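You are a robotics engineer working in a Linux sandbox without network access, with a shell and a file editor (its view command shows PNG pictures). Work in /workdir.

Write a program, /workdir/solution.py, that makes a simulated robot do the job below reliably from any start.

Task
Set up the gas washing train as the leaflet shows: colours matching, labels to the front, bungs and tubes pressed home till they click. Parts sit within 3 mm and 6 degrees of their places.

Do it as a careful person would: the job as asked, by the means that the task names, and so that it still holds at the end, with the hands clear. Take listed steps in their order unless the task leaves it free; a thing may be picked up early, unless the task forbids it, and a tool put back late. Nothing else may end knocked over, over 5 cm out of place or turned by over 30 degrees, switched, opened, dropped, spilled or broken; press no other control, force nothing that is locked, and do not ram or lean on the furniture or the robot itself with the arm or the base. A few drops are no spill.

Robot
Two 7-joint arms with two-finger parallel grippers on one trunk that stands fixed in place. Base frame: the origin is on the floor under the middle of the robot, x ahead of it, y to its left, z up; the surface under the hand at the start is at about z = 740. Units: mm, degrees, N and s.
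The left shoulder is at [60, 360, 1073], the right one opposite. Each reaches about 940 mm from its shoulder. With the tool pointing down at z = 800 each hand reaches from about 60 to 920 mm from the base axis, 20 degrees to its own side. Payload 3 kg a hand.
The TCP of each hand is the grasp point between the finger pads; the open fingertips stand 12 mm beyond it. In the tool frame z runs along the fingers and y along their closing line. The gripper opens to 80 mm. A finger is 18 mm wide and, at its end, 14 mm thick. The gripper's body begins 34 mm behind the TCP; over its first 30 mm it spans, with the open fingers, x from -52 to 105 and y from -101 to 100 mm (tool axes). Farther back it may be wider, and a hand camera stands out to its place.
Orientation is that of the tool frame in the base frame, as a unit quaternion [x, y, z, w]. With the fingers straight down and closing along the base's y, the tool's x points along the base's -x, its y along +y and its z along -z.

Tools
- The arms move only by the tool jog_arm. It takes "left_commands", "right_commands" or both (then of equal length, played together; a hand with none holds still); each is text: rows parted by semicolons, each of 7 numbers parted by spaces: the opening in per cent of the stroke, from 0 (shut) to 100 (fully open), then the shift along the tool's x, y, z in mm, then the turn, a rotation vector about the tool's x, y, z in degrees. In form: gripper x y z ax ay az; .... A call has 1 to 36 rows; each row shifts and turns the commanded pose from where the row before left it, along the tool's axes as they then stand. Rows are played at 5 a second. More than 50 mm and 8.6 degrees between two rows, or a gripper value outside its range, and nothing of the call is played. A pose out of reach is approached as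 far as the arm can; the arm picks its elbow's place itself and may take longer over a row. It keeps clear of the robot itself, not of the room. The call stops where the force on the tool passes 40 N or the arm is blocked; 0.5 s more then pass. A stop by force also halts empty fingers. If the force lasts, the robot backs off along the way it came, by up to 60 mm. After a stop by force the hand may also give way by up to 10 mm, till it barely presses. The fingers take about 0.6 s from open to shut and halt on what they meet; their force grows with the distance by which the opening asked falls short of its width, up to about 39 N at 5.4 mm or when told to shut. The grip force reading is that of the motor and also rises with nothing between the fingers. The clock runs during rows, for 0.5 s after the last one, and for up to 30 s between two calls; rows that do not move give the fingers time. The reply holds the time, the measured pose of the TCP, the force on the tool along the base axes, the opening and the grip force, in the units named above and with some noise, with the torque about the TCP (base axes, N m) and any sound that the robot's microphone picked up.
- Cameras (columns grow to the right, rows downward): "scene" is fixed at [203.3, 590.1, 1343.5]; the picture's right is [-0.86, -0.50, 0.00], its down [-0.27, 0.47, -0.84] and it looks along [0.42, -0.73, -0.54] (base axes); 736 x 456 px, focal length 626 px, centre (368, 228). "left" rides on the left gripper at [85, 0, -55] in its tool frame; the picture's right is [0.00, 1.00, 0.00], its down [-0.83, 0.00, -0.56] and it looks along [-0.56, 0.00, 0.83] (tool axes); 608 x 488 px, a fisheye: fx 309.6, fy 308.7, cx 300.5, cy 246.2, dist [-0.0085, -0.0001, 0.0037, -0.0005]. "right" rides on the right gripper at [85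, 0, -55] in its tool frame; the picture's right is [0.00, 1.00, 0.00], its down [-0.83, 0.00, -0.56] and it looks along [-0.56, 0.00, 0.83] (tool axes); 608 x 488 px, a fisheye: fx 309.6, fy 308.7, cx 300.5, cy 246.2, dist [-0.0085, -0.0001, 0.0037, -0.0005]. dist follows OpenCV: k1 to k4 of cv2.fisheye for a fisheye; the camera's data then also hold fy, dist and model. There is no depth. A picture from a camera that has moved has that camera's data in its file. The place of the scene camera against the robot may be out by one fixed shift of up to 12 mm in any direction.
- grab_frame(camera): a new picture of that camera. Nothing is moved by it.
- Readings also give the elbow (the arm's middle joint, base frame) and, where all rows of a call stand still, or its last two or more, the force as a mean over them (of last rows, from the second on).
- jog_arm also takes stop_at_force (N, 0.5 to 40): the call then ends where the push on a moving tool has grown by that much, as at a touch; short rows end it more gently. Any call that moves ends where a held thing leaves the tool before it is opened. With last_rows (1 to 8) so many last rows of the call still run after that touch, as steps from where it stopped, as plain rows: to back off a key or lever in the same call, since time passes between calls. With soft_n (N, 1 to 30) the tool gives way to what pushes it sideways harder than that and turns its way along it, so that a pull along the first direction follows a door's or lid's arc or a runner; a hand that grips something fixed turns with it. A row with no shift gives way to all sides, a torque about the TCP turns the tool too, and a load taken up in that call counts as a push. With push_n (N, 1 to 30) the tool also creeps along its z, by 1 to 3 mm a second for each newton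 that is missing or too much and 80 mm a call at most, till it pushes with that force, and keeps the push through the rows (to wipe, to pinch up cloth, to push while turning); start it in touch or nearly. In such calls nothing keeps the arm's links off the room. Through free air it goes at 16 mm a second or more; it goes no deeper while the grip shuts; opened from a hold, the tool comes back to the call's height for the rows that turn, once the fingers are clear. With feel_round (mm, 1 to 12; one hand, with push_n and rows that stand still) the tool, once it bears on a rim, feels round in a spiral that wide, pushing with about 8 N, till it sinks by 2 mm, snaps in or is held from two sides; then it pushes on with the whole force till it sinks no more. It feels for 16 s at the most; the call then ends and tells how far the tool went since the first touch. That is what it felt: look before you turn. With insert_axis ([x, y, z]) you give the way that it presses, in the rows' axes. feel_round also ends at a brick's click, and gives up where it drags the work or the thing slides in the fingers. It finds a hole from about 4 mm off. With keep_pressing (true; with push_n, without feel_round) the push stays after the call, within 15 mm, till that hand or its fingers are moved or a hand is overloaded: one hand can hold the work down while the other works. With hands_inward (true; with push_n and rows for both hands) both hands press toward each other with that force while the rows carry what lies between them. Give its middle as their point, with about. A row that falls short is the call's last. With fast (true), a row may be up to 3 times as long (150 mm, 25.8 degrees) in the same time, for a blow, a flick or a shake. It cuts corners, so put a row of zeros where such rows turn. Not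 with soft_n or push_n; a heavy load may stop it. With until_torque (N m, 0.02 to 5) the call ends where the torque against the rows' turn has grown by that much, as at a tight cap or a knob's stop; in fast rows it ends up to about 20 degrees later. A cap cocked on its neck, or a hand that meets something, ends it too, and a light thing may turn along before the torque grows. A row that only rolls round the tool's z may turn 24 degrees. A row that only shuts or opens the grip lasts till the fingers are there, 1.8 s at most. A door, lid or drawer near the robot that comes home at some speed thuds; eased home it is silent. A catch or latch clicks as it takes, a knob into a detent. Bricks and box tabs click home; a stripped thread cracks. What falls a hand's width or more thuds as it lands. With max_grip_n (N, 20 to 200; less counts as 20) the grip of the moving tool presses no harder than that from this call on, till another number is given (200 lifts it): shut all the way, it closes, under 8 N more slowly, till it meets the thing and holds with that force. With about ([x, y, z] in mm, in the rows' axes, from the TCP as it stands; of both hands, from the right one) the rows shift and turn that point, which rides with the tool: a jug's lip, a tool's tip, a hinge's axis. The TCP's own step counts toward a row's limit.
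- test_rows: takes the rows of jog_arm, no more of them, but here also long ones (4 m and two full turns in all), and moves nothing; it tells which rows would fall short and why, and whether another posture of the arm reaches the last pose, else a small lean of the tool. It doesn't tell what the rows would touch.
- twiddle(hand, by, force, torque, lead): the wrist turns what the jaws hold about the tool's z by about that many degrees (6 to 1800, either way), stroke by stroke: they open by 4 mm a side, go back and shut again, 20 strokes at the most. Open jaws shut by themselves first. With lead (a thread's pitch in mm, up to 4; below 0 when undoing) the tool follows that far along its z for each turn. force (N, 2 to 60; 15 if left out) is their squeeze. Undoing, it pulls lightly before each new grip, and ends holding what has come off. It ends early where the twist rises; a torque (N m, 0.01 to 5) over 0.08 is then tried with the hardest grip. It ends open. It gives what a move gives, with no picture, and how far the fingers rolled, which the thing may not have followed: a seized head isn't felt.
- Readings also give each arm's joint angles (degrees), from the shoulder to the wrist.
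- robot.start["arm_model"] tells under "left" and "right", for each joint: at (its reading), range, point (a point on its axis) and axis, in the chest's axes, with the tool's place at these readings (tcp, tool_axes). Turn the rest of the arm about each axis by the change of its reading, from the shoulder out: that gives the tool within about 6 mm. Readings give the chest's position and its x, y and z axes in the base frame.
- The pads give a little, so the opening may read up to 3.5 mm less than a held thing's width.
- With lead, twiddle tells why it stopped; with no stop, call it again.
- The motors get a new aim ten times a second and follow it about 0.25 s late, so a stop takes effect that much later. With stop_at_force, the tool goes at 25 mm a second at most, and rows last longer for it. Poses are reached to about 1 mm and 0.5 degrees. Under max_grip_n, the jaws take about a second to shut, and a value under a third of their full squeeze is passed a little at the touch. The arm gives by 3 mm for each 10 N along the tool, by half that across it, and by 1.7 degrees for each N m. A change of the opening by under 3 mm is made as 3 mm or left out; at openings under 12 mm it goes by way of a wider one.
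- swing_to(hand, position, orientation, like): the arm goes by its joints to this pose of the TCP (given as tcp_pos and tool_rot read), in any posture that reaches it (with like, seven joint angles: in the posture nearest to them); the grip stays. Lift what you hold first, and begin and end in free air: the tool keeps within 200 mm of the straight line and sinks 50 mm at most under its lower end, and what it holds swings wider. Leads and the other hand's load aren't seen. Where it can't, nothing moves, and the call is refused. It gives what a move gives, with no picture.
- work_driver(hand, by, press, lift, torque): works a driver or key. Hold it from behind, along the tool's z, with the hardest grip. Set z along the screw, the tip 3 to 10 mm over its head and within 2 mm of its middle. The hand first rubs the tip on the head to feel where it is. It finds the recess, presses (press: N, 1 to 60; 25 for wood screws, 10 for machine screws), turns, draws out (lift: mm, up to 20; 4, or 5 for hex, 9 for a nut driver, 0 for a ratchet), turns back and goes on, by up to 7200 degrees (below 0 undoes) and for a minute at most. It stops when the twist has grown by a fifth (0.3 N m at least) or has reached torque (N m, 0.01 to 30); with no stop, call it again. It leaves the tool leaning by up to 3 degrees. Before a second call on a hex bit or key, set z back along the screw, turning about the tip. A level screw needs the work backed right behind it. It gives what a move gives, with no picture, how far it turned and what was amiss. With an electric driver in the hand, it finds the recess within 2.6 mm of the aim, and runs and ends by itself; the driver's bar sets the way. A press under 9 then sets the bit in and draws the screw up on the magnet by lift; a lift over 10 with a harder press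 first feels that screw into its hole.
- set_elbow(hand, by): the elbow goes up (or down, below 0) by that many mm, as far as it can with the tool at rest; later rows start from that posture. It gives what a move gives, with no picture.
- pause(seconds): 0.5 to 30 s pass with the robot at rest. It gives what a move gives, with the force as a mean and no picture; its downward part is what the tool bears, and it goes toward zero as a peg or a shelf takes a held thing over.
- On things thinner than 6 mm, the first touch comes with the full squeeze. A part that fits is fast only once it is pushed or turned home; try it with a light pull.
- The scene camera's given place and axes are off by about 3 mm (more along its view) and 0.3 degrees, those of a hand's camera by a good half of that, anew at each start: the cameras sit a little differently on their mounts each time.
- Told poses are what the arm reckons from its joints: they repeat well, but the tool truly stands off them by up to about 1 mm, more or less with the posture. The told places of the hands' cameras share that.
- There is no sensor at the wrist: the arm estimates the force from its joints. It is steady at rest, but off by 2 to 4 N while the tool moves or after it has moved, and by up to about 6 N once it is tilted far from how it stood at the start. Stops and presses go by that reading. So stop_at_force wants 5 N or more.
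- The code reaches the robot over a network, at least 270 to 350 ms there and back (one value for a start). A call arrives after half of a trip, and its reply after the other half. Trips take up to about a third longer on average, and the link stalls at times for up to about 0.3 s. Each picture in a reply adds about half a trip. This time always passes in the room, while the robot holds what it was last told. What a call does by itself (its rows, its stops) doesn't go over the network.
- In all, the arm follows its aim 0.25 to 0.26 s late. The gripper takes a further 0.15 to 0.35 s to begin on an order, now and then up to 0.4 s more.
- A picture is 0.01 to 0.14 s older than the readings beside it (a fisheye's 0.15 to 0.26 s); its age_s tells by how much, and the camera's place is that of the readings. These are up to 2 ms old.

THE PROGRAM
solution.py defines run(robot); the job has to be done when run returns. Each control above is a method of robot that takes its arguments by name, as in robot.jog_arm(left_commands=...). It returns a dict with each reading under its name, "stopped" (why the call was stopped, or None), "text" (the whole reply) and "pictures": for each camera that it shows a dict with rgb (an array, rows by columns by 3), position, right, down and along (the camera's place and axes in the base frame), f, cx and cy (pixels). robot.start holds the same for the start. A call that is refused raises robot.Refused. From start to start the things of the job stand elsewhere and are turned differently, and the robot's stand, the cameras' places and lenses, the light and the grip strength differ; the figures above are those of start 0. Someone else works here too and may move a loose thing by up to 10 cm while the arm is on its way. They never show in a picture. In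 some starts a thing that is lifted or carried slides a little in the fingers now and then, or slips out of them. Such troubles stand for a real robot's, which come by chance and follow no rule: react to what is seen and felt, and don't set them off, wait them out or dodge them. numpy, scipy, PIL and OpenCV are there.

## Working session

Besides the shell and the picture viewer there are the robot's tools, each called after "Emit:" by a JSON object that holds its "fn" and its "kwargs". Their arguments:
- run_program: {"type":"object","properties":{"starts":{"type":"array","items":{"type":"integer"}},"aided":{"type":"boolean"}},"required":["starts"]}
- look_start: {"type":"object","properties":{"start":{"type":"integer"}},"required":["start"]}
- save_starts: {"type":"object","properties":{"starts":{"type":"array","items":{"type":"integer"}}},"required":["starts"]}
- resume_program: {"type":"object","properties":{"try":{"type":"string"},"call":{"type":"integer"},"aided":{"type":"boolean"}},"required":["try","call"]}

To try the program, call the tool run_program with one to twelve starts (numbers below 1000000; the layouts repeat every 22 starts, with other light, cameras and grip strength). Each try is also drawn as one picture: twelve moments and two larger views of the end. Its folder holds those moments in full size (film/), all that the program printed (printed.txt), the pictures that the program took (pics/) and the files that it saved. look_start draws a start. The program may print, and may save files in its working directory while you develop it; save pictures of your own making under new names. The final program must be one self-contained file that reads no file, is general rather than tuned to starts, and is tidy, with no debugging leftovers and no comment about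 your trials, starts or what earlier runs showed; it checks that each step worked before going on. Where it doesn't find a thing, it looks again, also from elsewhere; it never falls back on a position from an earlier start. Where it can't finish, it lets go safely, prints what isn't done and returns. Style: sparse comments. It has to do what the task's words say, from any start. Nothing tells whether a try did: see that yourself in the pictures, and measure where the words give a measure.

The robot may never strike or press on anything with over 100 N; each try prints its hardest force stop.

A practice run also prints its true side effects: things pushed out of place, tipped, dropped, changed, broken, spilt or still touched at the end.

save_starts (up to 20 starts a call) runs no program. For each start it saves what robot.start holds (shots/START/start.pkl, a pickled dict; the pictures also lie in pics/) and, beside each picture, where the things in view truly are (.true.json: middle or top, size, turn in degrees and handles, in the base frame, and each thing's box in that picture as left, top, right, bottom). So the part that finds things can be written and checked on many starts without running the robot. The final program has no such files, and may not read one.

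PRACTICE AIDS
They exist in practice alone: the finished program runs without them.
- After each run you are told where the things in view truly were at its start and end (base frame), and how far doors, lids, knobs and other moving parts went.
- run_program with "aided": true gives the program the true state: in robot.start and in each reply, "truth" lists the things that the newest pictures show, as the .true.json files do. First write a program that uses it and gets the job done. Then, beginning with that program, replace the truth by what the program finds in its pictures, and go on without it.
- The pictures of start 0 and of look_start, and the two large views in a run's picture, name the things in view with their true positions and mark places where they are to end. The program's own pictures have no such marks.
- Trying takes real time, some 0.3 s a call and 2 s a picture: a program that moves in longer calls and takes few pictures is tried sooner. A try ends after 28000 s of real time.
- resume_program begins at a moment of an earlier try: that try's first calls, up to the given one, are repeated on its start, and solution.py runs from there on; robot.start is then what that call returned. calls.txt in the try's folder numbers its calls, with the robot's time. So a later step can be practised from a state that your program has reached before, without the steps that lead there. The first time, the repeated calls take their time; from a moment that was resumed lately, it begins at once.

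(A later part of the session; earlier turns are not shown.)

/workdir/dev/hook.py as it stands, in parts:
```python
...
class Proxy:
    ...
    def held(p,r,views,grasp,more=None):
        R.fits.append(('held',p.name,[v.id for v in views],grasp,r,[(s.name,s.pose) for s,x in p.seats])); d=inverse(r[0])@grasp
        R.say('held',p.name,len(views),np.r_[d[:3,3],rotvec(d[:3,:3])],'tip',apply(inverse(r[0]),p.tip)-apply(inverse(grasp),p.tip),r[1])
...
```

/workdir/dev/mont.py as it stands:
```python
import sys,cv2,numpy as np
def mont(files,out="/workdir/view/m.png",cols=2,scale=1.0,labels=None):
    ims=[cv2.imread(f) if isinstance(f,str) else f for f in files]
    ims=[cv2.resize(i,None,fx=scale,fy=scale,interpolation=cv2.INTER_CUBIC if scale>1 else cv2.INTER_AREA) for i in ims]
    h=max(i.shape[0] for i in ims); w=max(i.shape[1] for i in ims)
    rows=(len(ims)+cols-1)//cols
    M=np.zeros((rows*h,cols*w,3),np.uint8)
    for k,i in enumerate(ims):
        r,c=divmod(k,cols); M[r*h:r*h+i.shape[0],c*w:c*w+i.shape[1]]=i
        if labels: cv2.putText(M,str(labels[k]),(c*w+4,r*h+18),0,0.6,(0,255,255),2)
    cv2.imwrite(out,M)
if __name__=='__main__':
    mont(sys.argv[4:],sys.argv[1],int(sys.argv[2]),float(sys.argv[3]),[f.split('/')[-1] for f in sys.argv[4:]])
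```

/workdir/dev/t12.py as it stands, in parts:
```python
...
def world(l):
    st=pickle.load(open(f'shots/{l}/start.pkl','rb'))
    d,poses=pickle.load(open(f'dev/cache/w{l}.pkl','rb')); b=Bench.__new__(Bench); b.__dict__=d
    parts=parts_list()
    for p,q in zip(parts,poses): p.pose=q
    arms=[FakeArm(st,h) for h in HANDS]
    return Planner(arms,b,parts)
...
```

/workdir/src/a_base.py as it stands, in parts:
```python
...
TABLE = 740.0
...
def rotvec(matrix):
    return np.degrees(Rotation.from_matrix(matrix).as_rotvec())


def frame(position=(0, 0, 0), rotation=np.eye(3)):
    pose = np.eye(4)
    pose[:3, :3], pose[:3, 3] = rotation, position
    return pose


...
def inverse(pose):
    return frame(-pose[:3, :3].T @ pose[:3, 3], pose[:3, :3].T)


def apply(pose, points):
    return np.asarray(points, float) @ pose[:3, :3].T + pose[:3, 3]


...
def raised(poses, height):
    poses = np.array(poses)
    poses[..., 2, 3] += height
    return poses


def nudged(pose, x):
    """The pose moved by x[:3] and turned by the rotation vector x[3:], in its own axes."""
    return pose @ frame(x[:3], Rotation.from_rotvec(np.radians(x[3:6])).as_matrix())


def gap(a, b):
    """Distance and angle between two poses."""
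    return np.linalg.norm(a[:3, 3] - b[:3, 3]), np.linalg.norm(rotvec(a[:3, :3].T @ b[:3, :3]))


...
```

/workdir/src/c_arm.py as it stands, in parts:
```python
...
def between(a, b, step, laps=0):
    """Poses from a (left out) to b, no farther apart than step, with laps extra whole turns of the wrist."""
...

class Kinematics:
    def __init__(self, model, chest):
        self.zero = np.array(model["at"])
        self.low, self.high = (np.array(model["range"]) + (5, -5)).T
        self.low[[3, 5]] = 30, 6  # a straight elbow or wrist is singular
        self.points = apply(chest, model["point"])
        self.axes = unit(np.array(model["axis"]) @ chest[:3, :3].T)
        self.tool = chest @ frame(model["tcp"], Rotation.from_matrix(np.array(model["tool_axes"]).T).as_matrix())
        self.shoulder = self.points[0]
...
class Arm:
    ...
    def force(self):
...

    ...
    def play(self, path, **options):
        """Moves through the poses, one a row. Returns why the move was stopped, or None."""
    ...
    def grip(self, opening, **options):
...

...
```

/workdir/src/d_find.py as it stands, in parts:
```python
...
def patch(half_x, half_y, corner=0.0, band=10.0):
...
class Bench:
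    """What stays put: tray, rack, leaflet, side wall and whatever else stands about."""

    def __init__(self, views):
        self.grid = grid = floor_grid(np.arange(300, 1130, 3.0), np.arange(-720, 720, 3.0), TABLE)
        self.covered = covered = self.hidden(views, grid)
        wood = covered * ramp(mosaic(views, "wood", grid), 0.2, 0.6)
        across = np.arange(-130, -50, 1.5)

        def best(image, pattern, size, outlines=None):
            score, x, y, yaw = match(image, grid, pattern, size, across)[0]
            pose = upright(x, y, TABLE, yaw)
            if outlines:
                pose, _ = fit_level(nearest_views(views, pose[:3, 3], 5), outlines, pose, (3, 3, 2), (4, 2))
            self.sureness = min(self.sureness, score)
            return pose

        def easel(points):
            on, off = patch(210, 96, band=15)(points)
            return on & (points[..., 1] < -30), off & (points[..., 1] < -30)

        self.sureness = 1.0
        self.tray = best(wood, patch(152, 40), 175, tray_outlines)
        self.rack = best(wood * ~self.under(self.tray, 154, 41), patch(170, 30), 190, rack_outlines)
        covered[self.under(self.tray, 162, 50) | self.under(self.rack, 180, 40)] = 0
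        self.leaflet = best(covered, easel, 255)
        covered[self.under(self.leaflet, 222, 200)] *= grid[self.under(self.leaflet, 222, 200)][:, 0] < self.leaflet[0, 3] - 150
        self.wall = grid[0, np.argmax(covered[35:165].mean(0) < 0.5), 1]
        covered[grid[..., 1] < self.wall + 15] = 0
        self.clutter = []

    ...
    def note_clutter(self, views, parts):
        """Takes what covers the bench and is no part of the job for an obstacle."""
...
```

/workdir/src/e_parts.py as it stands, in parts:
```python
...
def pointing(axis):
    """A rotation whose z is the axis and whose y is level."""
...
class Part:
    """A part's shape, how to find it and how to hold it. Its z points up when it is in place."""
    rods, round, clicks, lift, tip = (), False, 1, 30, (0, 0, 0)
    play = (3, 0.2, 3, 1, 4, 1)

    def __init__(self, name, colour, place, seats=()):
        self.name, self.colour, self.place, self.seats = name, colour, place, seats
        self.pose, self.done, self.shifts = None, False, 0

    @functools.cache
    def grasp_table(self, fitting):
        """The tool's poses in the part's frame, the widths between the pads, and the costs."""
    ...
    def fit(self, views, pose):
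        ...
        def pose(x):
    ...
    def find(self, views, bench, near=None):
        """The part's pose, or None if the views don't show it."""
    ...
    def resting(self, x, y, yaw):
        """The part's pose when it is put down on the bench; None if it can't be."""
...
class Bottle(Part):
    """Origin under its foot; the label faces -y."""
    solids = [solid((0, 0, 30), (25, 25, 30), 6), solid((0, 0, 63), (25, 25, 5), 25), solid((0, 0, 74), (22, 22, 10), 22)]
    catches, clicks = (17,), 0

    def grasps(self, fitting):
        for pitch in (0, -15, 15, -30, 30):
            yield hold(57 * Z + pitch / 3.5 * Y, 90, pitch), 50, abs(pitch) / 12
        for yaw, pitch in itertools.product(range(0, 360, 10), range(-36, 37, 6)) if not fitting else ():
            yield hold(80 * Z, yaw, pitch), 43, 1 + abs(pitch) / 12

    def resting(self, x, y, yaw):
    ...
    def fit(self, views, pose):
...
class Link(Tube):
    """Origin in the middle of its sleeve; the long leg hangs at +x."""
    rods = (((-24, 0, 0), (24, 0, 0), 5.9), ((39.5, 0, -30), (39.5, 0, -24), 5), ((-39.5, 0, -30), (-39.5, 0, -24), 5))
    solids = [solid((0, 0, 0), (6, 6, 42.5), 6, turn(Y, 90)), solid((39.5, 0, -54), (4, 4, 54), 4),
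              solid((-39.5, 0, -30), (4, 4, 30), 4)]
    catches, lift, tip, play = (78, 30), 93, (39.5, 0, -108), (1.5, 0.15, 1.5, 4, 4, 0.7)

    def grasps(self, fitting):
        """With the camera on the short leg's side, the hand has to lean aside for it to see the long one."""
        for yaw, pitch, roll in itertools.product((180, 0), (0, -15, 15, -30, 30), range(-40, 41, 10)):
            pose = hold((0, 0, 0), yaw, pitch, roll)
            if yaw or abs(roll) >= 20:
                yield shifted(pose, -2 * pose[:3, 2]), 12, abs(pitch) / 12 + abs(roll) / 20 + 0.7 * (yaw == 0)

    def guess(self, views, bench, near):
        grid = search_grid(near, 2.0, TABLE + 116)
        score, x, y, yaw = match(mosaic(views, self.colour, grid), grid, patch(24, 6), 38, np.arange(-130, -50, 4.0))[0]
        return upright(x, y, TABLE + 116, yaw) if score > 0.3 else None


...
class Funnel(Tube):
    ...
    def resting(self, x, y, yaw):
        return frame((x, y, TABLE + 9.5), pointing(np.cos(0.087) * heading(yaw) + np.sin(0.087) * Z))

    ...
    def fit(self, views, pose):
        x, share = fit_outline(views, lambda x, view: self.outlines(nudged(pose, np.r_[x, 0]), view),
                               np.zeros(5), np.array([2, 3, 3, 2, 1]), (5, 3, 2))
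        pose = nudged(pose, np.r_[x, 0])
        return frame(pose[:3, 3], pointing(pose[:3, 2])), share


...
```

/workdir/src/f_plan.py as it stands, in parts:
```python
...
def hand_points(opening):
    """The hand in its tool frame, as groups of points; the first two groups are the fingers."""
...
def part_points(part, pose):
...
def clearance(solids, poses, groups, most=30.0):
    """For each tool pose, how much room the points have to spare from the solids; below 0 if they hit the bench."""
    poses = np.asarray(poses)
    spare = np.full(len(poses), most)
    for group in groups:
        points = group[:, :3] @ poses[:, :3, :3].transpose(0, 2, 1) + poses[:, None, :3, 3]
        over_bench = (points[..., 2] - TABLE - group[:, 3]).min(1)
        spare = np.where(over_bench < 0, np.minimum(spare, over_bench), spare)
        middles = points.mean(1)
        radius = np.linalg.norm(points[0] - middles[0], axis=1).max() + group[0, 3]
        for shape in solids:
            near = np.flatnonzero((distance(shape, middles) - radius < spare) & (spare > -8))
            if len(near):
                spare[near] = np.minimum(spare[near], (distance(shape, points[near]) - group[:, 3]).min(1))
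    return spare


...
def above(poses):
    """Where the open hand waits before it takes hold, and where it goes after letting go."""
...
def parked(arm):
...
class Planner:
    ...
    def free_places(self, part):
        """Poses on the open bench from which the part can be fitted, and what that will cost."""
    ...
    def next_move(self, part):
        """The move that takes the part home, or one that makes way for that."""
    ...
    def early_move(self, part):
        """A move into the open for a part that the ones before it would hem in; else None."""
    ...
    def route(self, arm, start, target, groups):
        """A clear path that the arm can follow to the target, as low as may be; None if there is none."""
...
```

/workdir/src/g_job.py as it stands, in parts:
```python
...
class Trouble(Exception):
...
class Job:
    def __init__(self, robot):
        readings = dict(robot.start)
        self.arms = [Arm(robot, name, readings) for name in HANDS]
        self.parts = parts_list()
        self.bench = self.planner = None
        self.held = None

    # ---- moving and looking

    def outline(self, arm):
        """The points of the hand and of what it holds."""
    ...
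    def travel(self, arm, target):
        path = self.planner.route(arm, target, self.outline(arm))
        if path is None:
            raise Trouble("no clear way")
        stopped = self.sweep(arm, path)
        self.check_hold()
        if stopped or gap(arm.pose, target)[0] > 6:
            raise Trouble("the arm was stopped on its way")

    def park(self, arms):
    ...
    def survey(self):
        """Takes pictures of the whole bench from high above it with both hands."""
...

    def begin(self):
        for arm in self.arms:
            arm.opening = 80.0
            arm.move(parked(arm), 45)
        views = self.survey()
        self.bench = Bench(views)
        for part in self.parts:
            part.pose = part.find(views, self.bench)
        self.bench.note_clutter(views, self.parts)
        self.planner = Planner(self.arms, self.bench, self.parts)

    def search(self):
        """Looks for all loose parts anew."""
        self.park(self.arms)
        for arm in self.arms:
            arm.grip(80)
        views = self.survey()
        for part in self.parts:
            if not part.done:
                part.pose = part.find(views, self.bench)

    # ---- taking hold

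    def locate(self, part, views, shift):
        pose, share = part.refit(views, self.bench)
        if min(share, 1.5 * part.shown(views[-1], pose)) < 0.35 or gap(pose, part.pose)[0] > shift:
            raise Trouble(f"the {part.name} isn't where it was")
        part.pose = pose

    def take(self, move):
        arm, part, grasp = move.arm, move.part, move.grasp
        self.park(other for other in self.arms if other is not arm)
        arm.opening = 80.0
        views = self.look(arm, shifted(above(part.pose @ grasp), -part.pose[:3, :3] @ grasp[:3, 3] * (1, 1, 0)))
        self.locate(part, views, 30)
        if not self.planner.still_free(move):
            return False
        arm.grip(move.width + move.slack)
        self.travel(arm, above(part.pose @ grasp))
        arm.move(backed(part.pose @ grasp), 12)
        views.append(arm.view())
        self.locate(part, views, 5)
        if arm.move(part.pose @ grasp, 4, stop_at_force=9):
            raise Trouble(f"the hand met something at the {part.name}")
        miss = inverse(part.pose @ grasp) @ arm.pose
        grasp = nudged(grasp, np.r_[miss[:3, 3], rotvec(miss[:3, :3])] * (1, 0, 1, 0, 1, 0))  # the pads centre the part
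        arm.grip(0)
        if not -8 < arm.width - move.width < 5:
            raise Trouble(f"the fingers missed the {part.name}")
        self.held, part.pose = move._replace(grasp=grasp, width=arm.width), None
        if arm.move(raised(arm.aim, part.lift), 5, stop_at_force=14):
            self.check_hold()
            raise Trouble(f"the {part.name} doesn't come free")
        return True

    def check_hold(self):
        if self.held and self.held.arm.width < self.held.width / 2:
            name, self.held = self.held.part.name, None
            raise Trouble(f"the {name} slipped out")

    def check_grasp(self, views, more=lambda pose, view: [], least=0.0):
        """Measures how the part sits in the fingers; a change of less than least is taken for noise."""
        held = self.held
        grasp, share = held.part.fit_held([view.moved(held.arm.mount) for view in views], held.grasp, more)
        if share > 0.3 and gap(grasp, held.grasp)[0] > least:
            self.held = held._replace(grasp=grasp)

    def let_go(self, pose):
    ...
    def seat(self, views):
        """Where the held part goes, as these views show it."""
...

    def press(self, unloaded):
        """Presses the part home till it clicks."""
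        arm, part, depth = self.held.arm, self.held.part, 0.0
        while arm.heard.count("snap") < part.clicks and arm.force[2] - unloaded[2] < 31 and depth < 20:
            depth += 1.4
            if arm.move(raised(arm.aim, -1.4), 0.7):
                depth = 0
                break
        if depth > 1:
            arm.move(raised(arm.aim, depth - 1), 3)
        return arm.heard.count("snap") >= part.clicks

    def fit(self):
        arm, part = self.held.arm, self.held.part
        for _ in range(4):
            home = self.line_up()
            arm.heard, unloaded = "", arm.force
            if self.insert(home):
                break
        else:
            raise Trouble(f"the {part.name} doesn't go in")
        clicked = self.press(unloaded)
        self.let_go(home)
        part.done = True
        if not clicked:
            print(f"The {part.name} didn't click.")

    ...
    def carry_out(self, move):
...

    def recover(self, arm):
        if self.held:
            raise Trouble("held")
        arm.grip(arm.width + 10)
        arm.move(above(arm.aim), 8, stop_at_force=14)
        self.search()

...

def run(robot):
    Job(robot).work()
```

```bash
cd /workdir && cat src/b_camera.py; cat dev/sv.py dev/rp.py dev/st.py dev/t9.py
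```

```text
# ---------------------------------------------------------------- pictures

DOWN = np.diag([-1.0, 1.0, -1.0])
MOUNT = frame((85, 0, -55), turn(Y, -34.18) @ np.array([Y, -X, Z]).T)
STRENGTHS = {"redness": (1, -1, 0), "blueness": (-1, 0, 1), "yellowness": (0.5, 0.5, -1), "warmth": (1, 0, -1),
             "red fill": (0, -1, 0), "blue fill": (-1, 0, 0), "yellow fill": (0, 0, -1), "white fill": (0, 0, 1)}
TINTS = {"red tint": (1, 0.4), "blue tint": (-0.5, 0.5), "yellow tint": (0, -1), "white tint": (-0.5, 0.5)}
TABLE_RGB = np.array([94.0, 111.0, 106.0])


def told_pose(picture):
    u, _, vt = np.linalg.svd(np.array([picture["right"], picture["down"], picture["along"]], float).T)
    return frame(picture["position"], u @ vt)


def sample(image, pixels):
    flat = np.asarray(pixels, np.float32).reshape(-1, 2)
    flat = np.pad(flat, ((0, -len(flat) % 256), (0, 0))).reshape(-1, 256, 2)
    values = cv2.remap(image, flat, None, cv2.INTER_LINEAR, borderMode=cv2.BORDER_REPLICATE)
    values = values.reshape((-1,) + image.shape[2:])[:int(np.prod(pixels.shape[:-1]))]
    return values.reshape(pixels.shape[:-1] + image.shape[2:])


def white_balance(pictures):
    """Gains that give the bench, which fills most of these pictures, its usual tint."""
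    bench = np.median(np.concatenate([p["rgb"][30:330, 120:480].reshape(-1, 3) for p in pictures]), 0)
    return TABLE_RGB / bench


class View:
    """A hand camera's picture with the camera's pose."""

    def __init__(self, picture, pose, opening=80.0, balance=np.ones(3), hand=None, mount=MOUNT):
        self.rgb = (picture["rgb"] * balance).astype(np.float32)
        self.pose, self.eye, self.opening, self.hand = pose, pose[:3, 3], opening, hand
        self.focal = np.array([picture["f"], picture["fy"]])
        self.centre = np.array([picture["cx"], picture["cy"]]) - 0.5
        self.dist = np.asarray(picture["dist"], float)
        self.free = self.free_mask(inverse(mount))
        self.channels = {}

    def stretch(self, angle):
        k, a = self.dist, angle * angle
        return 1 + a * (k[0] + a * (k[1] + a * (k[2] + a * k[3])))

    def pixels(self, d):
        r = np.hypot(d[..., 0], d[..., 1]) + 1e-9
        angle = np.minimum(np.arctan2(r, d[..., 2]), 1.6)
        return self.centre + self.focal * d[..., :2] * (angle * self.stretch(angle) / r)[..., None]

    def project(self, points):
        return self.pixels((np.asarray(points, float) - self.eye) @ self.pose[:3, :3])

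    def rays(self, pixels):
        xy = (np.asarray(pixels, float) - self.centre) / self.focal
        r = np.linalg.norm(xy, axis=-1, keepdims=True) + 1e-9
        angle = r / self.stretch(r / self.stretch(r))
        return np.concatenate([xy / r * np.sin(angle), np.cos(angle)], -1) @ self.pose[:3, :3].T

    def on_level(self, pixels, z):
        d = self.rays(pixels)
        return self.eye + d * ((z - self.eye[2]) / np.minimum(d[..., 2], -1e-3))[..., None]

    def free_mask(self, to_camera):
        """The pixels that show the room and not the gripper or the lens's dark corners."""
        h, w = self.rgb.shape[:2]
        mask = np.zeros((h, w), np.uint8)
        cv2.circle(mask, tuple(int(c) for c in self.centre), 318, 1, -1)
        edge = [(19, y, -31) for y in np.linspace(-130, 130, 15)]
        body = np.vstack([self.pixels(apply(to_camera, edge)), [(w, h), (0, h)]])
        cv2.fillPoly(mask, [body.astype(np.int32)], 0)
        for side in (-1, 1):
            for rings in (((-1, 15.5, 12.5), (-1, 16, -7)), ((7, 16, -5), (14, 29, -24), (5, 29, -36))):
                corners = [(x, side * (self.opening / 2 + y), z)
                           for *ys, z in rings for y in ys for x in (-10.5, 10.5)]
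                hull = cv2.convexHull(self.pixels(apply(to_camera, corners)).astype(np.int32))
                cv2.fillConvexPoly(mask, hull, 0)
        mask[[0, 1, -2, -1]] = 0
        mask[:, [0, 1, -2, -1]] = 0
        return mask.astype(np.float32)

    def moved(self, pose):
        """The same picture with the camera's pose given in other axes."""
        view = copy.copy(self)
        view.pose, view.eye = pose, pose[:3, 3]
        return view

    def without(self, solids):
        """The same picture with these solids masked out."""
        view = copy.copy(self)
        view.free = self.free.copy()
        for pose, half, corner in solids:
            rim = np.array([np.clip((half[0] + 2) * heading(a) * (1 if corner == half[0] else 2), -half - 2, half + 2)
                            for a in range(0, 360, 15)])
            points = apply(pose, np.vstack([rim + z * (half[2] + 1) * Z for z in np.linspace(-1, 1, 5)]))
            cv2.fillConvexPoly(view.free, cv2.convexHull(self.project(points).astype(np.int32)), 0)
        return view

    def shows(self, pixels):
        return sample(self.free, pixels) > 0.99

    def __getitem__(self, name):
        """A channel of the picture: brightness, or how much each pixel has of a colour (0 to 1)."""
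        if name not in self.channels:
            self.channels[name] = channel(self.rgb, name).astype(np.float32)
        return self.channels[name]

    def warp(self, name, points):
        """A channel's values at points of the room, and which of these points are in view."""
        pixels = self.project(points)
        return sample(self.rgb if name == "rgb" else self[name], pixels), self.shows(pixels)


def ramp(value, low, high):
    return np.clip((value - low) / (high - low), 0, 1)


def channel(rgb, name):
    """Brightness, the strength of a colour (for edges), or how surely a pixel is of a colour (0 to 1)."""
    if name == "light":
        return np.log(rgb.mean(2) + 12)
    if name == "pallor":
        return np.log(rgb[..., 2] + 12)
    if name == "dark":
        light = cv2.GaussianBlur(channel(rgb, "light"), (0, 0), 0.7)
        return ramp(cv2.morphologyEx(light, cv2.MORPH_BLACKHAT, np.ones((15, 15))), 0.08, 0.45)
    if name == "glint":
        pallor = cv2.GaussianBlur(channel(rgb, "pallor"), (0, 0), 1.0)
        return ramp(cv2.morphologyEx(pallor, cv2.MORPH_TOPHAT, np.ones((13, 13))), 0.03, 0.2)
    if name in STRENGTHS:
        return rgb @ np.float32(STRENGTHS[name]) / 100
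    red, green, blue = np.moveaxis(np.log(cv2.GaussianBlur(rgb, (0, 0), 0.7) + 6), 2, 0)
    r, b = red - green, blue - green
    if name in TINTS:
        return TINTS[name][0] * r + TINTS[name][1] * b
    if name == "red":
        return ramp(r - 0.7 * np.abs(b), 0.05, 0.6)
    if name == "blue":
        return ramp(np.minimum(b, -r), 0.06, 0.42)
    if name == "yellow":
        return ramp(-b - 1.5 * np.abs(r - 0.1), 0.22, 0.65)
    if name == "wood":
        return ramp(r, 0.0, 0.12) * ramp(-b, 0.05, 0.18) * ramp(-b - 1.5 * r, 0.45, 0.3) * ramp(r + b, 0.3, 0.15)
    if name == "white":
        return ramp(np.hypot(r - 0.02, b + 0.02), 0.24, 0.1)
    if name == "bench":
        return ramp(np.abs(r + 0.2), 0.14, 0.09) * ramp(np.abs(b + 0.03), 0.2, 0.13)
    raise KeyError(name)


def floor_grid(xs, ys, z):
    return np.stack(np.broadcast_arrays(np.asarray(xs)[:, None], np.asarray(ys)[None, :], z), -1)


# ---------------------------------------------------------------- fitting outlines to edges

def segment(a, b, outward, count, trim=0.12):
    """Points along an edge, its direction, and the direction toward the brighter side."""
    a, b = np.asarray(a, float), np.asarray(b, float)
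    points = a + np.linspace(trim, 1 - trim, count)[:, None] * (b - a)
    return np.stack([points, np.tile(unit(b - a), (count, 1)), np.tile(outward, (count, 1))])


def circle(centre, radius, sign, count, start=0.0, end=360.0):
    a = np.radians(np.linspace(start, end, count, endpoint=False) + (end - start) / count / 2)
    radial = np.stack([np.cos(a), np.sin(a), 0 * a], 1)
    return np.stack([np.asarray(centre) + radius * radial, np.cross(Z, radial), sign * radial])


def bore(centre, eye, count=14):
    """The dark part of a chamfered hole in a level face as seen from the eye, darker inside."""
    outline = circle((0, 0, 0), 3.05, 1, count)
    points = outline[0] + 0.8 * (eye - centre) / (eye - centre)[2] * (1, 1, 0)
    outline[0] = centre + points * np.minimum(4.2 / np.linalg.norm(points, axis=1, keepdims=True), 1)
    return outline


def rod_outline(a, b, radius_a, radius_b, eye, count=6):
    """The silhouette of a round rod as seen from the eye, brighter inside."""
    axis = unit(b - a)
    side = unit(np.cross(axis, eye - a))
    toward = np.cross(side, axis)
    graze = np.arccos(np.clip(radius_a / ((eye - a) @ toward), 0, 0.99))
    lines = [segment(a + radius_a * n, b + radius_b * n, -n, count)
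             for n in (np.cos(graze) * toward + k * np.sin(graze) * side for k in (-1, 1))]
    for end, radius, out in ((a, radius_a, -axis), (b, radius_b, axis)):
        sweep = np.linspace(-0.8, 0.8, count)[:, None]
        angle = np.pi - sweep * (np.pi - graze) if (eye - end) @ out > 0 else sweep * graze
        radial = np.cos(angle) * toward + np.sin(angle) * side
        lines.append(np.stack([end + radius * radial, np.cross(axis, radial), -unit(radial + out)]))
    return np.concatenate(lines, 1)


def placed(outline, pose):
    return np.stack([apply(pose, outline[0]), outline[1] @ pose[:3, :3].T, outline[2] @ pose[:3, :3].T])


def find_edges(view, name, outline, reach, floor, masked=True):
    """For each outline point, the strongest rise of a channel across it, within reach pixels."""
    points, tangent, outward = outline
    at = view.project(points)
    along = unit(view.project(points + 0.2 * tangent) - at)
    normal = np.stack([-along[:, 1], along[:, 0]], 1)
    normal *= np.sign(((view.project(points + 0.2 * outward) - at) * normal).sum(1))[:, None]
    steps = np.arange(-reach - 1, reach + 1.01, 0.5)
    line = at[:, None] + steps[None, :, None] * normal[:, None]
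    profile = sum(sample(view[name], line + w * along[:, None]) for w in (-1, 0, 1)) / 3
    slope = 2 * ndimage.gaussian_filter1d(profile, 1.6, axis=1, order=1)
    best = (slope * np.exp(-0.35 * (steps / reach) ** 2))[:, 2:-2].argmax(1) + 2
    low, peak, high = (slope[np.arange(len(at)), best + k] for k in (-1, 0, 1))
    offset = steps[best] + 0.5 * np.clip(0.5 * (low - high) / np.minimum(low - 2 * peak + high, -1e-9), -1, 1)
    seen = (view.shows(at) if masked else np.ones(len(at), bool)) & np.isfinite(floor)
    good = seen & (peak > floor) & (peak >= 0.97 * np.maximum(low, high))
    return at + offset[:, None] * normal, normal, good, seen


def fit_outline(views, outlines, start, spread, reaches=(8, 4, 2)):
    """Adjusts the numbers x till outlines(x, view), a list of (channel, floor, outline), lie on edges.

    Returns x and the share of the points in view that ended on an edge."""
    def forgive_strays(z):
        on_edge = np.arange(len(z)) < len(z) - len(start)
        return np.where(on_edge, [np.log1p(z), 1 / (1 + z), -1 / (1 + z) ** 2], [z, 1 + 0 * z, 0 * z])

    x, share = np.array(start, float), 0.0
    for reach in reaches:
        found = [[find_edges(v, name, outline, reach, floor, v.hand is not None)
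                  for name, floor, outline in outlines(x, v)] for v in views]

        def misfit(x):
            parts = [((view.project(outline[0][good]) - at[good]) * normal[good]).sum(1)
                     for view, edges in zip(views, found)
                     for (_, _, outline), (at, normal, good, _) in zip(outlines(x, view), edges)]
            return np.concatenate(parts + [0.3 * (x - start) / spread])

        result = least_squares(misfit, x, loss=forgive_strays, f_scale=max(0.4, reach / 5), max_nfev=12)
        seen = sum(edge[3].sum() for edges in found for edge in edges)
        x, share = result.x, (np.abs(result.fun[:-len(x)]) < 0.9).sum() / max(seen, 12)
    return x, share


def calibrate_mount(pictures, opening):
    """The camera's true place on the gripper, from where the black finger pads lie in its pictures."""
    a, b, c, d, e, f = np.array([(8.8, 9.12, 9.72), (8.8, -0.8, 9.39), (8.8, 9.4, -5.43), (8.8, 8.1, -5.83),
                                 (-8.8, 8.42, -5.44), (-8.8, 0.1, -5.47)]) + opening / 2 * Y
    pad = np.concatenate([segment(a, b, Z, 8, 0.15), segment(a, c, Y, 12, 0.15),
                          segment(d, e, Y, 12, 0.15), segment(e, f, -X, 6, 0.15)], 1)
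    pads = np.concatenate([pad, pad * (1, -1, 1)], 1)

    def mount(x):
        return nudged(MOUNT, (x[0], x[1], x[2], 0, 0, x[3]))

    x, share = fit_outline([View(p, MOUNT) for p in pictures],
                           lambda x, _: [("light", 0.04, placed(pads, MOUNT @ inverse(mount(x))))],
                           np.zeros(4), np.array([5, 5, 5, 0.3]), (14, 8, 4, 2))
    return mount(x) if share > 0.6 else MOUNT
import pickle, glob, sys, json
sys.path.insert(0,'/workdir'); sys.path.insert(0,'/workdir/dev')
import numpy as np, cv2
from mont import mont
def survey(layout):
    f=glob.glob(f'/workdir/runs/01[01]_start{22+layout}/survey.pkl')[0]
    return pickle.load(open(f,'rb'))
import os
def src(*names):
    import glob
    g={}
    for f in sorted(glob.glob('/workdir/src/*.py')):
        exec(compile(open(f).read(),f,'exec'),g)
    return g
G=src(); globals().update({k:v for k,v in G.items() if not k.startswith('__')})
def views(layout):
    st,out,truth=survey(layout)
    for f in glob.glob(f'/workdir/shots/{layout}/pics/*.true.json'):
        for t in json.load(open(f))['things']: truth.setdefault(t['name'],t)
    res=[]
    for h in HANDS:
        pics=[o for o in out if o[0]==h]
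        cf=f'/workdir/dev/cache/m{layout}{h}.npy'
        if not os.path.exists(cf): np.save(cf,calibrate_mount([o[1] for o in pics[:3]],pics[0][3]))
        m=np.load(cf)
        p0=frame(st[h+'_tcp_pos'],Rotation.from_quat(st[h+'_tool_rot']).as_matrix())
        tm=inverse(p0)@told_pose(st['pictures'][h])
        bal=white_balance([o[1] for o in pics[:2]])
        res+=[View(o[1],told_pose(o[1])@inverse(tm)@m,o[3],bal,h) for o in pics]
    return res,truth
def bgr(rgb,gain=1.3): return np.clip(rgb[:,:,::-1]*gain,0,255).astype(np.uint8).copy()
def draw(v,lines,centre=None,half=70,k=4,gain=1.3):
    pts=np.concatenate([l[2][0] for l in lines]); px=v.project(pts)
    c=(px.min(0)+px.max(0))/2 if centre is None else centre
    M=np.array([[k,0,half*k-k*c[0]],[0,k,half*k-k*c[1]]],float)
    im=cv2.warpAffine(bgr(v.rgb,gain),M,(2*half*k,2*half*k),flags=cv2.INTER_CUBIC)
    for p in px: cv2.circle(im,tuple(((p-c+half)*k*16).astype(int)),20,(255,0,255),-1,cv2.LINE_AA,4)
    return im
import sys,pickle,glob; sys.path.insert(0,'/workdir/dev')
from sv import *
class Run:
    def __init__(s,name):
        s.dir=glob.glob(f'/workdir/runs/{name}*')[0]; s.V,s.fits=pickle.load(open(s.dir+'/rec.pkl','rb')); s.pics=sorted((f for f in glob.glob(s.dir+'/pics/*.png') if '/000_' not in f),key=lambda f:int(f.split('/')[-1].split('_')[0])); s.parts={p.name:p for p in parts_list()}
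    def view(s,i,tool=False):
        d=s.V[i]; pic=dict(d['pic']); pic['rgb']=cv2.imread(s.pics[pic['k']])[:,:,::-1]
        v=View(pic,d['pose'],d['opening'],d['balance'],d['hand'],d['mount']); v.n=pic['n']; v.mount=d['mount']; v.truth=d['truth']
        return v.moved(d['mount']) if tool else v
    def of(s,kind,name=''): return [f for f in s.fits if f[0]==kind and name in f[1]]
def over(v,lines,half=110,k=2,gain=1.3,centre=None,reach=2):
    pts=np.concatenate([l[2][0] for l in lines]); px=v.project(pts)
    c=(px.min(0)+px.max(0))/2 if centre is None else np.array(centre)
    im=cv2.warpAffine(bgr(v.rgb*(0.6+0.4*v.free[...,None]),gain),np.array([[k,0,half*k-k*c[0]],[0,k,half*k-k*c[1]]],float),(int(2*half*k),)*2,flags=cv2.INTER_CUBIC)
    for name,floor,o in lines:
        at,nrm,good,seen=find_edges(v,name,o,reach,floor); p0=v.project(o[0]); ok=good&(np.abs(((p0-at)*nrm).sum(1))<0.9)
        for p,g,sn in zip(p0,ok,seen): cv2.circle(im,tuple(((p-c+half)*k*16).astype(int)),16,(0,255,0) if g else (255,0,255) if sn else (90,90,90),-1,cv2.LINE_AA,4)
    return im
import sys,pickle,glob; sys.path.insert(0,'/workdir/dev')
from sv import *
np.set_printoptions(precision=1,suppress=True,linewidth=150)
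def state(run,n):
    S=pickle.loads(pickle.load(open(glob.glob(f'/workdir/runs/{run}*')[0]+'/states.pkl','rb'))[n])
    b=Bench.__new__(Bench); b.__dict__=S['bench']; parts=parts_list()
    for p,s in zip(parts,S['parts']): p.pose,p.done,p.shifts=s
    arms=[]
    for d in S['arms']:
        a=Arm.__new__(Arm); a.__dict__=dict(d,readings=S['readings']); k=Kinematics.__new__(Kinematics); k.__dict__=a.kinematics; a.kinematics=k; arms.append(a)
    return Planner(arms,b,parts)
import sys,time,pickle; sys.path.insert(0,'dev')
from sv import *
NAMES={'red bottle':'generator bottle','blue bottle':'wash bottle','yellow bottle':'trap bottle'}
def true_pose(n,T):
    t=T[NAMES.get(n,n)]; c=np.array(t['centre'],float)
    if 'bottle' in n: return upright(*(c-42*Z),t['yaw'])
    if 'bung' in n: return upright(*(c+13*Z),t['yaw'])
    if 'link' in n: return upright(*(c+51*Z),t['yaw'])
    if 'drying' in n: return upright(*(c-22*Z),t['yaw'])
if __name__=='__main__':
  E={}
  for l in map(int,sys.argv[1:]):
    vs,T=views(l); t0=time.time(); b=Bench(vs); line=f'{l:2d}'; parts=parts_list()
    for p in parts:
        p.pose=pose=p.find(vs,b)
        if pose is None: line+=f' | {p.name} NONE {getattr(p,"dbg","")}'; continue
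        if 'funnel' in p.name:
            t=T[p.name]; pass
        else:
            tp=true_pose(p.name,T); e=np.r_[(pose-tp)[:2,3],wrap(bearing(pose[:,0])-bearing(tp[:,0]))]
            E.setdefault(type(p).__name__,[]).append(e)
            pass
            if np.abs(e[:2]).max()>2.5 or abs(e[2])>5: line+=f" | {p.name} {e.round(1)}"
    b.note_clutter(vs,parts)
    line+=' clutter '+' '.join(f'{c[1][2]:.0f}' for c in b.clutter)
    pickle.dump((b.__dict__,[p.pose for p in parts]),open(f'dev/cache/w{l}.pkl','wb'))
    print(line,f't{time.time()-t0:.0f}',flush=True)
  for k,e in E.items(): print(k,'med',np.median(e,0).round(2),'mad',(1.48*np.median(np.abs(e-np.median(e,0)),0)).round(2))
```

```bash
cd /workdir && export OMP_NUM_THREADS=1 OPENBLAS_NUM_THREADS=1 && cat > dev/t21.py <<'E'
from t12 import *
np.set_printoptions(precision=1,suppress=True,linewidth=150)
for l in map(int,sys.argv[1:]):
    P=world(l); f=P.parts[8]
    pl,c=P.free_places(f); print(l,'places',len(pl),c.min() if len(c) else None)
    r=f.resting(560,200,0)
    print(' part clearance',clearance([],raised(r[None],8),part_points(f,np.eye(4))))
    g,w,c=f.grasp_table(True)
    print(' fit grasps',len(g),[clearance([],[r@x],hand_points(61),10)[0].round(2) for x in g])
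E
python3 dev/t21.py 1 4
```

```text
1 places 0 None
 part clearance [30.]
 fit grasps 6 [np.float64(-0.07), np.float64(-0.03), np.float64(-1.07), np.float64(-1.07), np.float64(-1.07), np.float64(-1.07)]
4 places 0 None
 part clearance [30.]
 fit grasps 6 [np.float64(-0.07), np.float64(-0.03), np.float64(-1.07), np.float64(-1.07), np.float64(-1.07), np.float64(-1.07)]
```

```bash
cd /workdir && export OMP_NUM_THREADS=1 OPENBLAS_NUM_THREADS=1 && python3 - <<'E'
import re
p='src/f_plan.py'; s=open(p).read()
s=s.replace("over_bench = (points[..., 2] - TABLE - group[:, 3]).min(1)","over_bench = (points[..., 2] - TABLE - group[:, 3]).min(1) + 1.5")
open(p,'w').write(s)
p='src/e_parts.py'; s=open(p).read()
s=s.replace("return frame((x, y, TABLE + 9.5), pointing","return frame((x, y, TABLE + 10.1), pointing")
s=s.replace("""        pose = nudged(pose, np.r_[x, 0])
        return frame(pose[:3, 3], pointing(pose[:3, 2])), share""","""        pose = nudged(pose, np.r_[x, 0])
        sunk = TABLE + (15.5, 3) - apply(pose, [62 * Z, self.tip])[:, 2]
        return raised(frame(pose[:3, 3], pointing(pose[:3, 2])), max(sunk.max(), 0)), share""")
open(p,'w').write(s)
E
(python3 dev/t9.py 0 1 2 3 4 5 6 7 8 9 10 > /tmp/a9.txt; python3 dev/t12.py 0 1 2 3 4 5 6 7 8 9 10 > /tmp/a.txt) 2>&1 & (python3 dev/t9.py 11 12 13 14 15 16 17 18 19 20 21 > /tmp/b9.txt; python3 dev/t12.py 11 12 13 14 15 16 17 18 19 20 21 > /tmp/b.txt) 2>&1; wait; cat /tmp/a.txt /tmp/b.txt
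```

```text
Traceback (most recent call last):
  File "/workdir/dev/t9.py", line 15, in <module>
    p.pose=pose=p.find(vs,b)
                ~~~~~~^^^^^^
  File "/workdir/src/e_parts.py", line 84, in find
    pose, share = self.fit(nearest_views(views, guess[:3, 3], 4), guess)
                  ~~~~~~~~^^^^^^^^^^^^^^^^^^^^^^^^^^^^^^^^^^^^^^^^^^^^^^
  File "/workdir/src/e_parts.py", line 363, in fit
    sunk = TABLE + (15.5, 3) - apply(pose, [62 * Z, self.tip])[:, 2]
           ~~~~~~^~~~~~~~~~~
TypeError: unsupported operand type(s) for +: 'float' and 'tuple'
Traceback (most recent call last):
  File "/workdir/dev/t9.py", line 15, in <module>
    p.pose=pose=p.find(vs,b)
                ~~~~~~^^^^^^
  File "/workdir/src/e_parts.py", line 84, in find
    pose, share = self.fit(nearest_views(views, guess[:3, 3], 4), guess)
                  ~~~~~~~~^^^^^^^^^^^^^^^^^^^^^^^^^^^^^^^^^^^^^^^^^^^^^^
  File "/workdir/src/e_parts.py", line 363, in fit
    sunk = TABLE + (15.5, 3) - apply(pose, [62 * Z, self.tip])[:, 2]
           ~~~~~~^~~~~~~~~~~
TypeError: unsupported operand type(s) for +: 'float' and 'tuple'
 0 | L0.2 L3.2 L3.2 L1.7 R1.5 R3.7 R1.2 R0.0 <Fun L3 -134/13 s29 w35>510,290> L0.5[-30/42>-165/43] L1.0 t36
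 1 <Fun R5 -30/24 s53 w39>550,-330> | <rBo R8 175/30>730,-290> R0.0 L3.2 L5.8 R5.2 R1.5 R1.9 R1.2 R0.0 R0.9[-30/42>135/43] L0.0 t29
 2 | <rBo R0 5/0>450,-10> L0.0 <Fun L1 44/13 s4 w31>430,30> L3.2 L3.8 L1.7 R1.5 R1.8 L4.7 R5.9 L0.5[-30/42>-150/43] L1.0 t47
 3 | R0.0 L3.2 R3.2 L1.5 R1.5 L1.6 L3.8 R1.2 R4.8[-108/42>120/43] L0.0 t33
 4 <Fun L3 -36/12 s45 w39>450,330> | R0.0 L4.9 <yBo R4 139/0>790,-270> R3.2 L1.5 R1.5 L2.1 R1.3 R0.0 L0.5[-60/42>150/43] L0.0 t25
 5 <Fun L3 -13/0 s56 w39>550,310> | <rBo R1 -168/0>750,-310> R0.0 L3.2 R3.2 L1.5 R1.5 R1.5 L5.0 R3.3 L0.7[-30/42>-135/43] L1.0 t22
 6 <Fun L1 -43/11 s16 w31>470,130> | L0.0 <bBo L4 162/0>790,330> L3.2 L3.2 L1.9 R1.5 L1.8 L3.7 R0.5 L0.6[-90/42>-180/43] L1.0 t41
 7 | R2.2 L3.2 L3.2 L1.9 R1.5 L1.9 R0.6 R0.0 R1.5[-84/42>150/43] L0.0 t25
 8 <Fun L7 -20/1 s60 w39>570,310> | <rBo R3 -173/18>430,70> R0.0 L3.2 L4.7 L1.6 R1.5 R1.9 R0.6 R0.0 L0.2[0/42>150/43] L0.0 t30
 9 <Fun L2 -41/0 s44 w39>430,30> | R5.3 <bBo L4 13/0>450,170> R3.2 <yBo L4 -2/0>450,-150> L3.2 L1.6 R1.5 R1.8 L3.7 R3.7 L0.5[-30/42>-150/43] L1.0 t35
10 <Fun L6 26/0 s60 w39>430,-10> | R0.0 L3.2 L3.2 L1.6 R1.5 R1.7 R0.8 R0.0 L0.6[-90/42>150/43] L0.0 t29
11 | R0.1 <bBo L4 -41/0>630,310> L3.2 <yBo R4 22/0>790,-330> R3.2 L1.8 R1.8 R1.5 R0.5 R0.0 <Fun L6 -71/30 s41 w39>550,290> L0.2[0/42>150/43] L0.0 t51
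12 | R0.0 L4.4 <yBo L4 -118/0>430,-150> L3.2 L1.6 R1.5 R1.6 R1.4 R0.0 <Fun L4 3/6 s60 w39>430,-190> R1.1[90/42>150/43] L0.0 t45
13 | L0.0 L3.4 R3.2 L1.7 R1.7 R1.5 R0.0 R0.0 <Fun R1 81/1 s4 w31>590,-290> R0.8[0/42>150/43] L0.0 t25
14 | R0.0 <bBo L5 -17/6>430,-110> L3.2 R3.2 L1.8 R1.7 L1.8 R2.5 R0.0 R2.8[-113/42>150/43] L0.0 t25
15 | R1.7 L3.2 <yBo L4 66/0>430,-110> L3.2 L1.5 R1.5 R1.9 R0.6 R0.0 <Fun R2 -177/0 s32 w39>590,-330> R0.7[0/42>150/43] L0.0 t39
16 <rBu L2 5/0>730,350> | L0.0 <bBo L5 -11/6>430,130> R3.2 L3.5 L1.5 R1.5 R3.4 R2.8 R0.0 <Fun R3 -74/18 s13 w31>430,-210> L0.9[30/42>-180/43] L0.0 t36
17 | R0.0 <bBo L4 84/0>470,-10> R3.2 R3.2 L1.5 R2.0 R1.8 R2.4 R0.0 **thistle funnel** L0.0 <Fun L11 167/29 s59 w39>470,70> L0.5[-90/42>-180/43] t42
18 | R0.0 L3.2 L3.3 L2.7 R1.7 L1.6 R2.6 R0.0 <Fun L0 -98/1 s0 w31>550,350> L0.2[0/42>165/43] L0.0 t30
19 | R1.6 <bBo L4 -79/0>570,190> L3.2 <yBo R4 -32/0>730,-330> R3.2 L1.7 R1.7 R1.8 R0.0 R0.0 R4.1[-88/41>165/43] L0.0 t54
20 <Fun R9 33/5 s8 w6>470,310> | R0.0 L3.2 <yBo L6 164/12>470,-10> L3.2 L1.5 R1.7 R1.5 R2.4 R0.0 L0.3[0/42>-180/43] L0.0 t31
21 | R0.0 L3.2 L3.3 L1.5 R1.5 R1.7 L3.8 R0.5 <Fun R1 15/0 s4 w31>470,70> L0.5[-90/42>-180/43] L0.0 t46
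```

```bash
cd /workdir && export OMP_NUM_THREADS=1 OPENBLAS_NUM_THREADS=1 && python3 - <<'E'
p='src/e_parts.py'; s=open(p).read()
s=s.replace("sunk = TABLE + (15.5, 3) - apply(pose, [62 * Z, self.tip])[:, 2]","sunk = TABLE - apply(pose, [62 * Z, self.tip])[:, 2] + (15.5, 3)")
s=s.replace("""    rods, round, clicks, lift, tip = (), False, 1, 30, (0, 0, 0)
""","""    rods, round, lift, tip, firm = (), False, 30, (0, 0, 0), 0
""")
s=s.replace("catches, clicks = (17,), 0","catches = (17,)")
s=s.replace("catches, lift, tip, play = (78, 30), 93, (39.5, 0, -108), (1.5, 0.15, 1.5, 4, 4, 0.7)",
 "catches, lift, tip, firm, play = (78, 30), 93, (39.5, 0, -108), 31, (1.5, 0.15, 1.5, 4, 4, 0.7)")
open(p,'w').write(s)

p='src/d_find.py'; s=open(p).read()
s=s.replace("def __init__(self, views):\n        self.grid","def __init__(self, views, tray=None):\n        self.grid")
s=s.replace("self.tray = best(wood, patch(152, 40), 175, tray_outlines)","self.tray = best(wood, patch(152, 40), 175, tray_outlines) if tray is None else tray")
open(p,'w').write(s)

p='src/g_job.py'; s=open(p).read()
s=s.replace("self.planner.route(arm, target, self.outline(arm))","self.planner.route(arm, arm.aim, target, self.outline(arm))")
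s=s.replace("""        self.held = None

    # ---- moving""","""        self.held = self.way_back = None

    # ---- moving""")
a=s.index("    def begin(self):"); b=s.index("    # ---- taking hold")
s=s[:a]+'''    def search(self):
        """Finds the bench's fittings and all loose parts anew."""
        for arm in self.arms:
            arm.opening = 80.0
        views = self.survey()
        self.bench = Bench(views, self.bench and self.bench.tray)
        for part in self.parts:
            if not part.done:
                part.pose = part.find(views, self.bench)
        self.bench.note_clutter(views, self.parts)
        self.planner = Planner(self.arms, self.bench, self.parts)

    def begin(self):
        for arm in self.arms:
            arm.move(parked(arm), 45)
        self.search()

'''+s[b:]
a=s.index("        if arm.move(part.pose @ grasp, 4, stop_at_force=9):"); b=s.index("    def check_grasp")
s=s[:a]+'''        if arm.move(part.pose @ grasp, 4, stop_at_force=9):
            if gap(arm.pose, part.pose @ grasp)[0] > 3:
                raise Trouble(f"the hand met something at the {part.name}")
            arm.play([raised(arm.aim, 1)])
        miss = inverse(part.pose @ grasp) @ arm.pose
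        grasp = nudged(grasp, np.r_[miss[:3, 3], rotvec(miss[:3, :3])] * (1, 0, 1, 0, 1, 0))  # the pads centre the part
        arm.grip(0)
        if not max(move.width - 8, 2) < arm.width < move.width + 5:
            raise Trouble(f"the fingers missed the {part.name}")
        way_out = [arm.aim] + [frame(shift) @ arm.aim for shift in self.planner.way_out(part)]
        self.held, self.way_back, part.pose = move._replace(grasp=grasp, width=arm.width), way_out[::-1], None
        stopped = arm.play(through(way_out, 5), stop_at_force=14)
        self.check_hold()
        if stopped:
            raise Trouble(f"the {part.name} doesn't come free")
        return True

    def check_hold(self):
        if self.held and self.held.arm.width < 2:
            name, self.held = self.held.part.name, None
            raise Trouble(f"the {name} slipped out")

'''+s[b:]
a=s.index("    def press(self, unloaded):"); b=s.index("    def fit(self):")
s=s[:a]+'''    def press(self, unloaded):
        """Presses the part home till it clicks, and as firmly as it needs."""
        arm, part, depth = self.held.arm, self.held.part, 0.0
        while arm.force[2] - unloaded[2] < (part.firm if "snap" in arm.heard else 31) and depth < 22:
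            depth += 1.4
            if arm.move(raised(arm.aim, -1.4), 0.7):
                depth = 0
                break
        if depth > 1:
            arm.move(raised(arm.aim, depth - 1), 3)
        return "snap" in arm.heard

'''+s[b:]
s=s.replace("clicked = self.press(unloaded)","clicked = isinstance(part, Bottle) or self.press(unloaded)")
a=s.index("    def recover(self, arm):"); b=s.index("def run(robot):")
s=s[:a]+'''    def put_back(self):
        """Takes the held part back the way it came."""
        arm = self.held.arm
        if gap(arm.pose, self.way_back[-1])[0] > gap(self.way_back[0], self.way_back[-1])[0] - 2:
            with contextlib.suppress(Trouble):
                self.travel(arm, self.way_back[0])
        if self.held:
            ahead = np.argmin([gap(arm.pose, pose)[0] for pose in self.way_back])
            arm.play(through([arm.aim] + self.way_back[ahead:] + [raised(self.way_back[-1], -3)], 3), stop_at_force=8)
            self.let_go(None)

    def recover(self, arm):
        if self.held:
            self.put_back()
        else:
            arm.grip(max(arm.width + 10, arm.opening))
            arm.move(above(arm.aim), 8, stop_at_force=14)
        self.park(self.arms)
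        self.search()

    def work(self):
        self.begin()
        for part in self.parts[1:]:
            for _ in range(4):
                move = part.pose is not None and not part.shifts and self.planner.early_move(part)
                if not move:
                    break
                self.carry_out(move)
        for part in 2 * self.parts:
            for _ in range(6):
                due = not part.done and part.pose is not None and all(seat.done for seat, _ in part.seats)
                move = due and self.planner.next_move(part)
                if not move:
                    break
                self.carry_out(move)
        for part in self.parts:
            if not part.done:
                print(f"The {part.name} isn't in place.")
        self.park(self.arms)


'''+s[b:]
open(p,'w').write(s)

p='src/c_arm.py'; s=open(p).read()
s=s.replace('''class Kinematics:''','''def through(corners, step):
    return [pose for a, b in zip(corners, corners[1:]) for pose in between(a, b, step)]


class Kinematics:''')
open(p,'w').write(s)
E
./build dev/hook.py
```

```text
1744 solution.py
```

Emit:
{"fn": "run_program", "kwargs": {"starts": [47,48], "aided": true}}

```text
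start 47: the program ran to its end; ended at 1071 s after 514 calls; force stops 0; side effects: none; picture: runs/020_start47/film.png
truly, at the start (base frame, mm): generator bottle middle [802.0, -154.0, 782.0], turned -66.0 degrees; wash bottle middle [709.0, 352.0, 782.0], turned -75.0 degrees; trap bottle middle [510.0, 96.0, 782.0], turned -46.0 degrees; red bung middle [664.0, 267.0, 753.0], turned -64.0 degrees; blue bung middle [601.0, -263.0, 753.0], turned 68.0 degrees; yellow bung middle [643.0, -152.0, 753.0], turned -58.0 degrees; blue link tube middle [807.0, 197.0, 805.0], turned -88.0 degrees; yellow link tube middle [814.0, 29.0, 805.0], turned -88.0 degrees; thistle funnel middle [563.0, -63.0, 749.0], turned 0.0 degrees; drying tube middle [803.0, 278.0, 848.0], turned -88.0 degrees; sodium ball middle [649.0, 500.0, 763.0], turned -90.0 degrees; tubing rack middle [810.0, 133.0, 783.0], turned -88.0 degrees; chloride ball middle [711.0, 500.0, 772.0], turned -90.0 degrees; chloride ball middle [649.0, 560.0, 772.0], turned -90.0 degrees; sodium ball middle [711.0, 560.0, 763.0], turned -90.0 degrees; thumb nut middle [810.0, 496.0, 755.0], turned 90.0 degrees
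truly, at the end (base frame, mm): generator bottle middle [635.0, 151.0, 788.0], turned -90.0 degrees; wash bottle middle [636.0, 60.0, 788.0], turned -89.0 degrees; trap bottle middle [635.0, -30.0, 788.0], turned -88.0 degrees; red bung middle [635.0, 151.0, 831.0], turned -90.0 degrees; blue bung middle [636.0, 60.0, 831.0], turned -88.0 degrees; yellow bung middle [635.0, -30.0, 831.0], turned -87.0 degrees; blue link tube middle [635.0, 100.0, 823.0], turned -89.0 degrees; yellow link tube middle [636.0, 9.0, 824.0], turned -91.0 degrees; thistle funnel middle [750.0, 182.0, 750.0], turned 22.0 degrees; drying tube middle [635.0, -41.0, 866.0], turned -120.0 degrees; sodium ball middle [649.0, 500.0, 763.0], turned -90.0 degrees; chloride ball middle [649.0, 560.0, 772.0], turned -90.0 degrees
no clear way: looking again.
the thistle funnel doesn't go in: looking again.
The thistle funnel didn't click.

start 48: the program ran to its end; ended at 872 s after 461 calls; force stops 0; side effects: none; picture: runs/020_start48/film.png
truly, at the start (base frame, mm): generator bottle middle [476.0, 31.0, 782.0], turned 80.0 degrees; wash bottle middle [659.0, 313.0, 782.0], turned 18.0 degrees; trap bottle middle [677.0, 97.0, 782.0], turned 28.0 degrees; red bung middle [671.0, 218.0, 753.0], turned -105.0 degrees; blue bung middle [617.0, -273.0, 753.0], turned -132.0 degrees; yellow bung middle [537.0, -158.0, 753.0], turned -146.0 degrees; blue link tube middle [787.0, 61.0, 805.0], turned -94.0 degrees; yellow link tube middle [774.0, -108.0, 805.0], turned -94.0 degrees; thistle funnel middle [696.0, -88.0, 749.0], turned -8.0 degrees; drying tube middle [793.0, 141.0, 848.0], turned -94.0 degrees; tubing rack middle [782.0, -3.0, 783.0], turned -94.0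 degrees; chloride ball middle [661.0, 450.0, 772.0], turned -90.0 degrees; sodium ball middle [599.0, 450.0, 763.0], turned -90.0 degrees; thumb nut middle [760.0, 446.0, 755.0], turned 90.0 degrees; chloride ball middle [599.0, 510.0, 772.0], turned -90.0 degrees; sodium ball middle [661.0, 510.0, 763.0], turned -90.0 degrees
truly, at the end (base frame, mm): generator bottle middle [586.0, 99.0, 788.0], turned -90.0 degrees; wash bottle middle [586.0, 9.0, 788.0], turned -90.0 degrees; trap bottle middle [585.0, -80.0, 788.0], turned -90.0 degrees; red bung middle [586.0, 99.0, 831.0], turned -90.0 degrees; blue bung middle [586.0, 9.0, 831.0], turned -89.0 degrees; yellow bung middle [585.0, -80.0, 831.0], turned -88.0 degrees; blue link tube middle [586.0, 49.0, 823.0], turned -90.0 degrees; yellow link tube middle [585.0, -41.0, 823.0], turned -90.0 degrees; thistle funnel middle [281.0, 316.0, 750.0], turned 26.0 degrees; drying tube middle [585.0, -91.0, 866.0], turned 90.0 degrees; sodium ball middle [599.0, 450.0, 763.0], turned -90.0 degrees; chloride ball middle [599.0, 510.0, 772.0], turned -90.0 degrees; chloride ball middle [661.0, 450.0, 772.0], turned -90.0 degrees; peg board middle [630.0, 510.0, 751.0], turned -90.0 degrees; sodium ball middle [599.0, 570.0, 763.0], turned -90.0 degrees; sodium ball middle [661.0, 510.0, 763.0], turned -90.0 degrees
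the thistle funnel isn't where it was: looking again.
the arm was stopped on its way: looking again.
The thistle funnel isn't in place.
```

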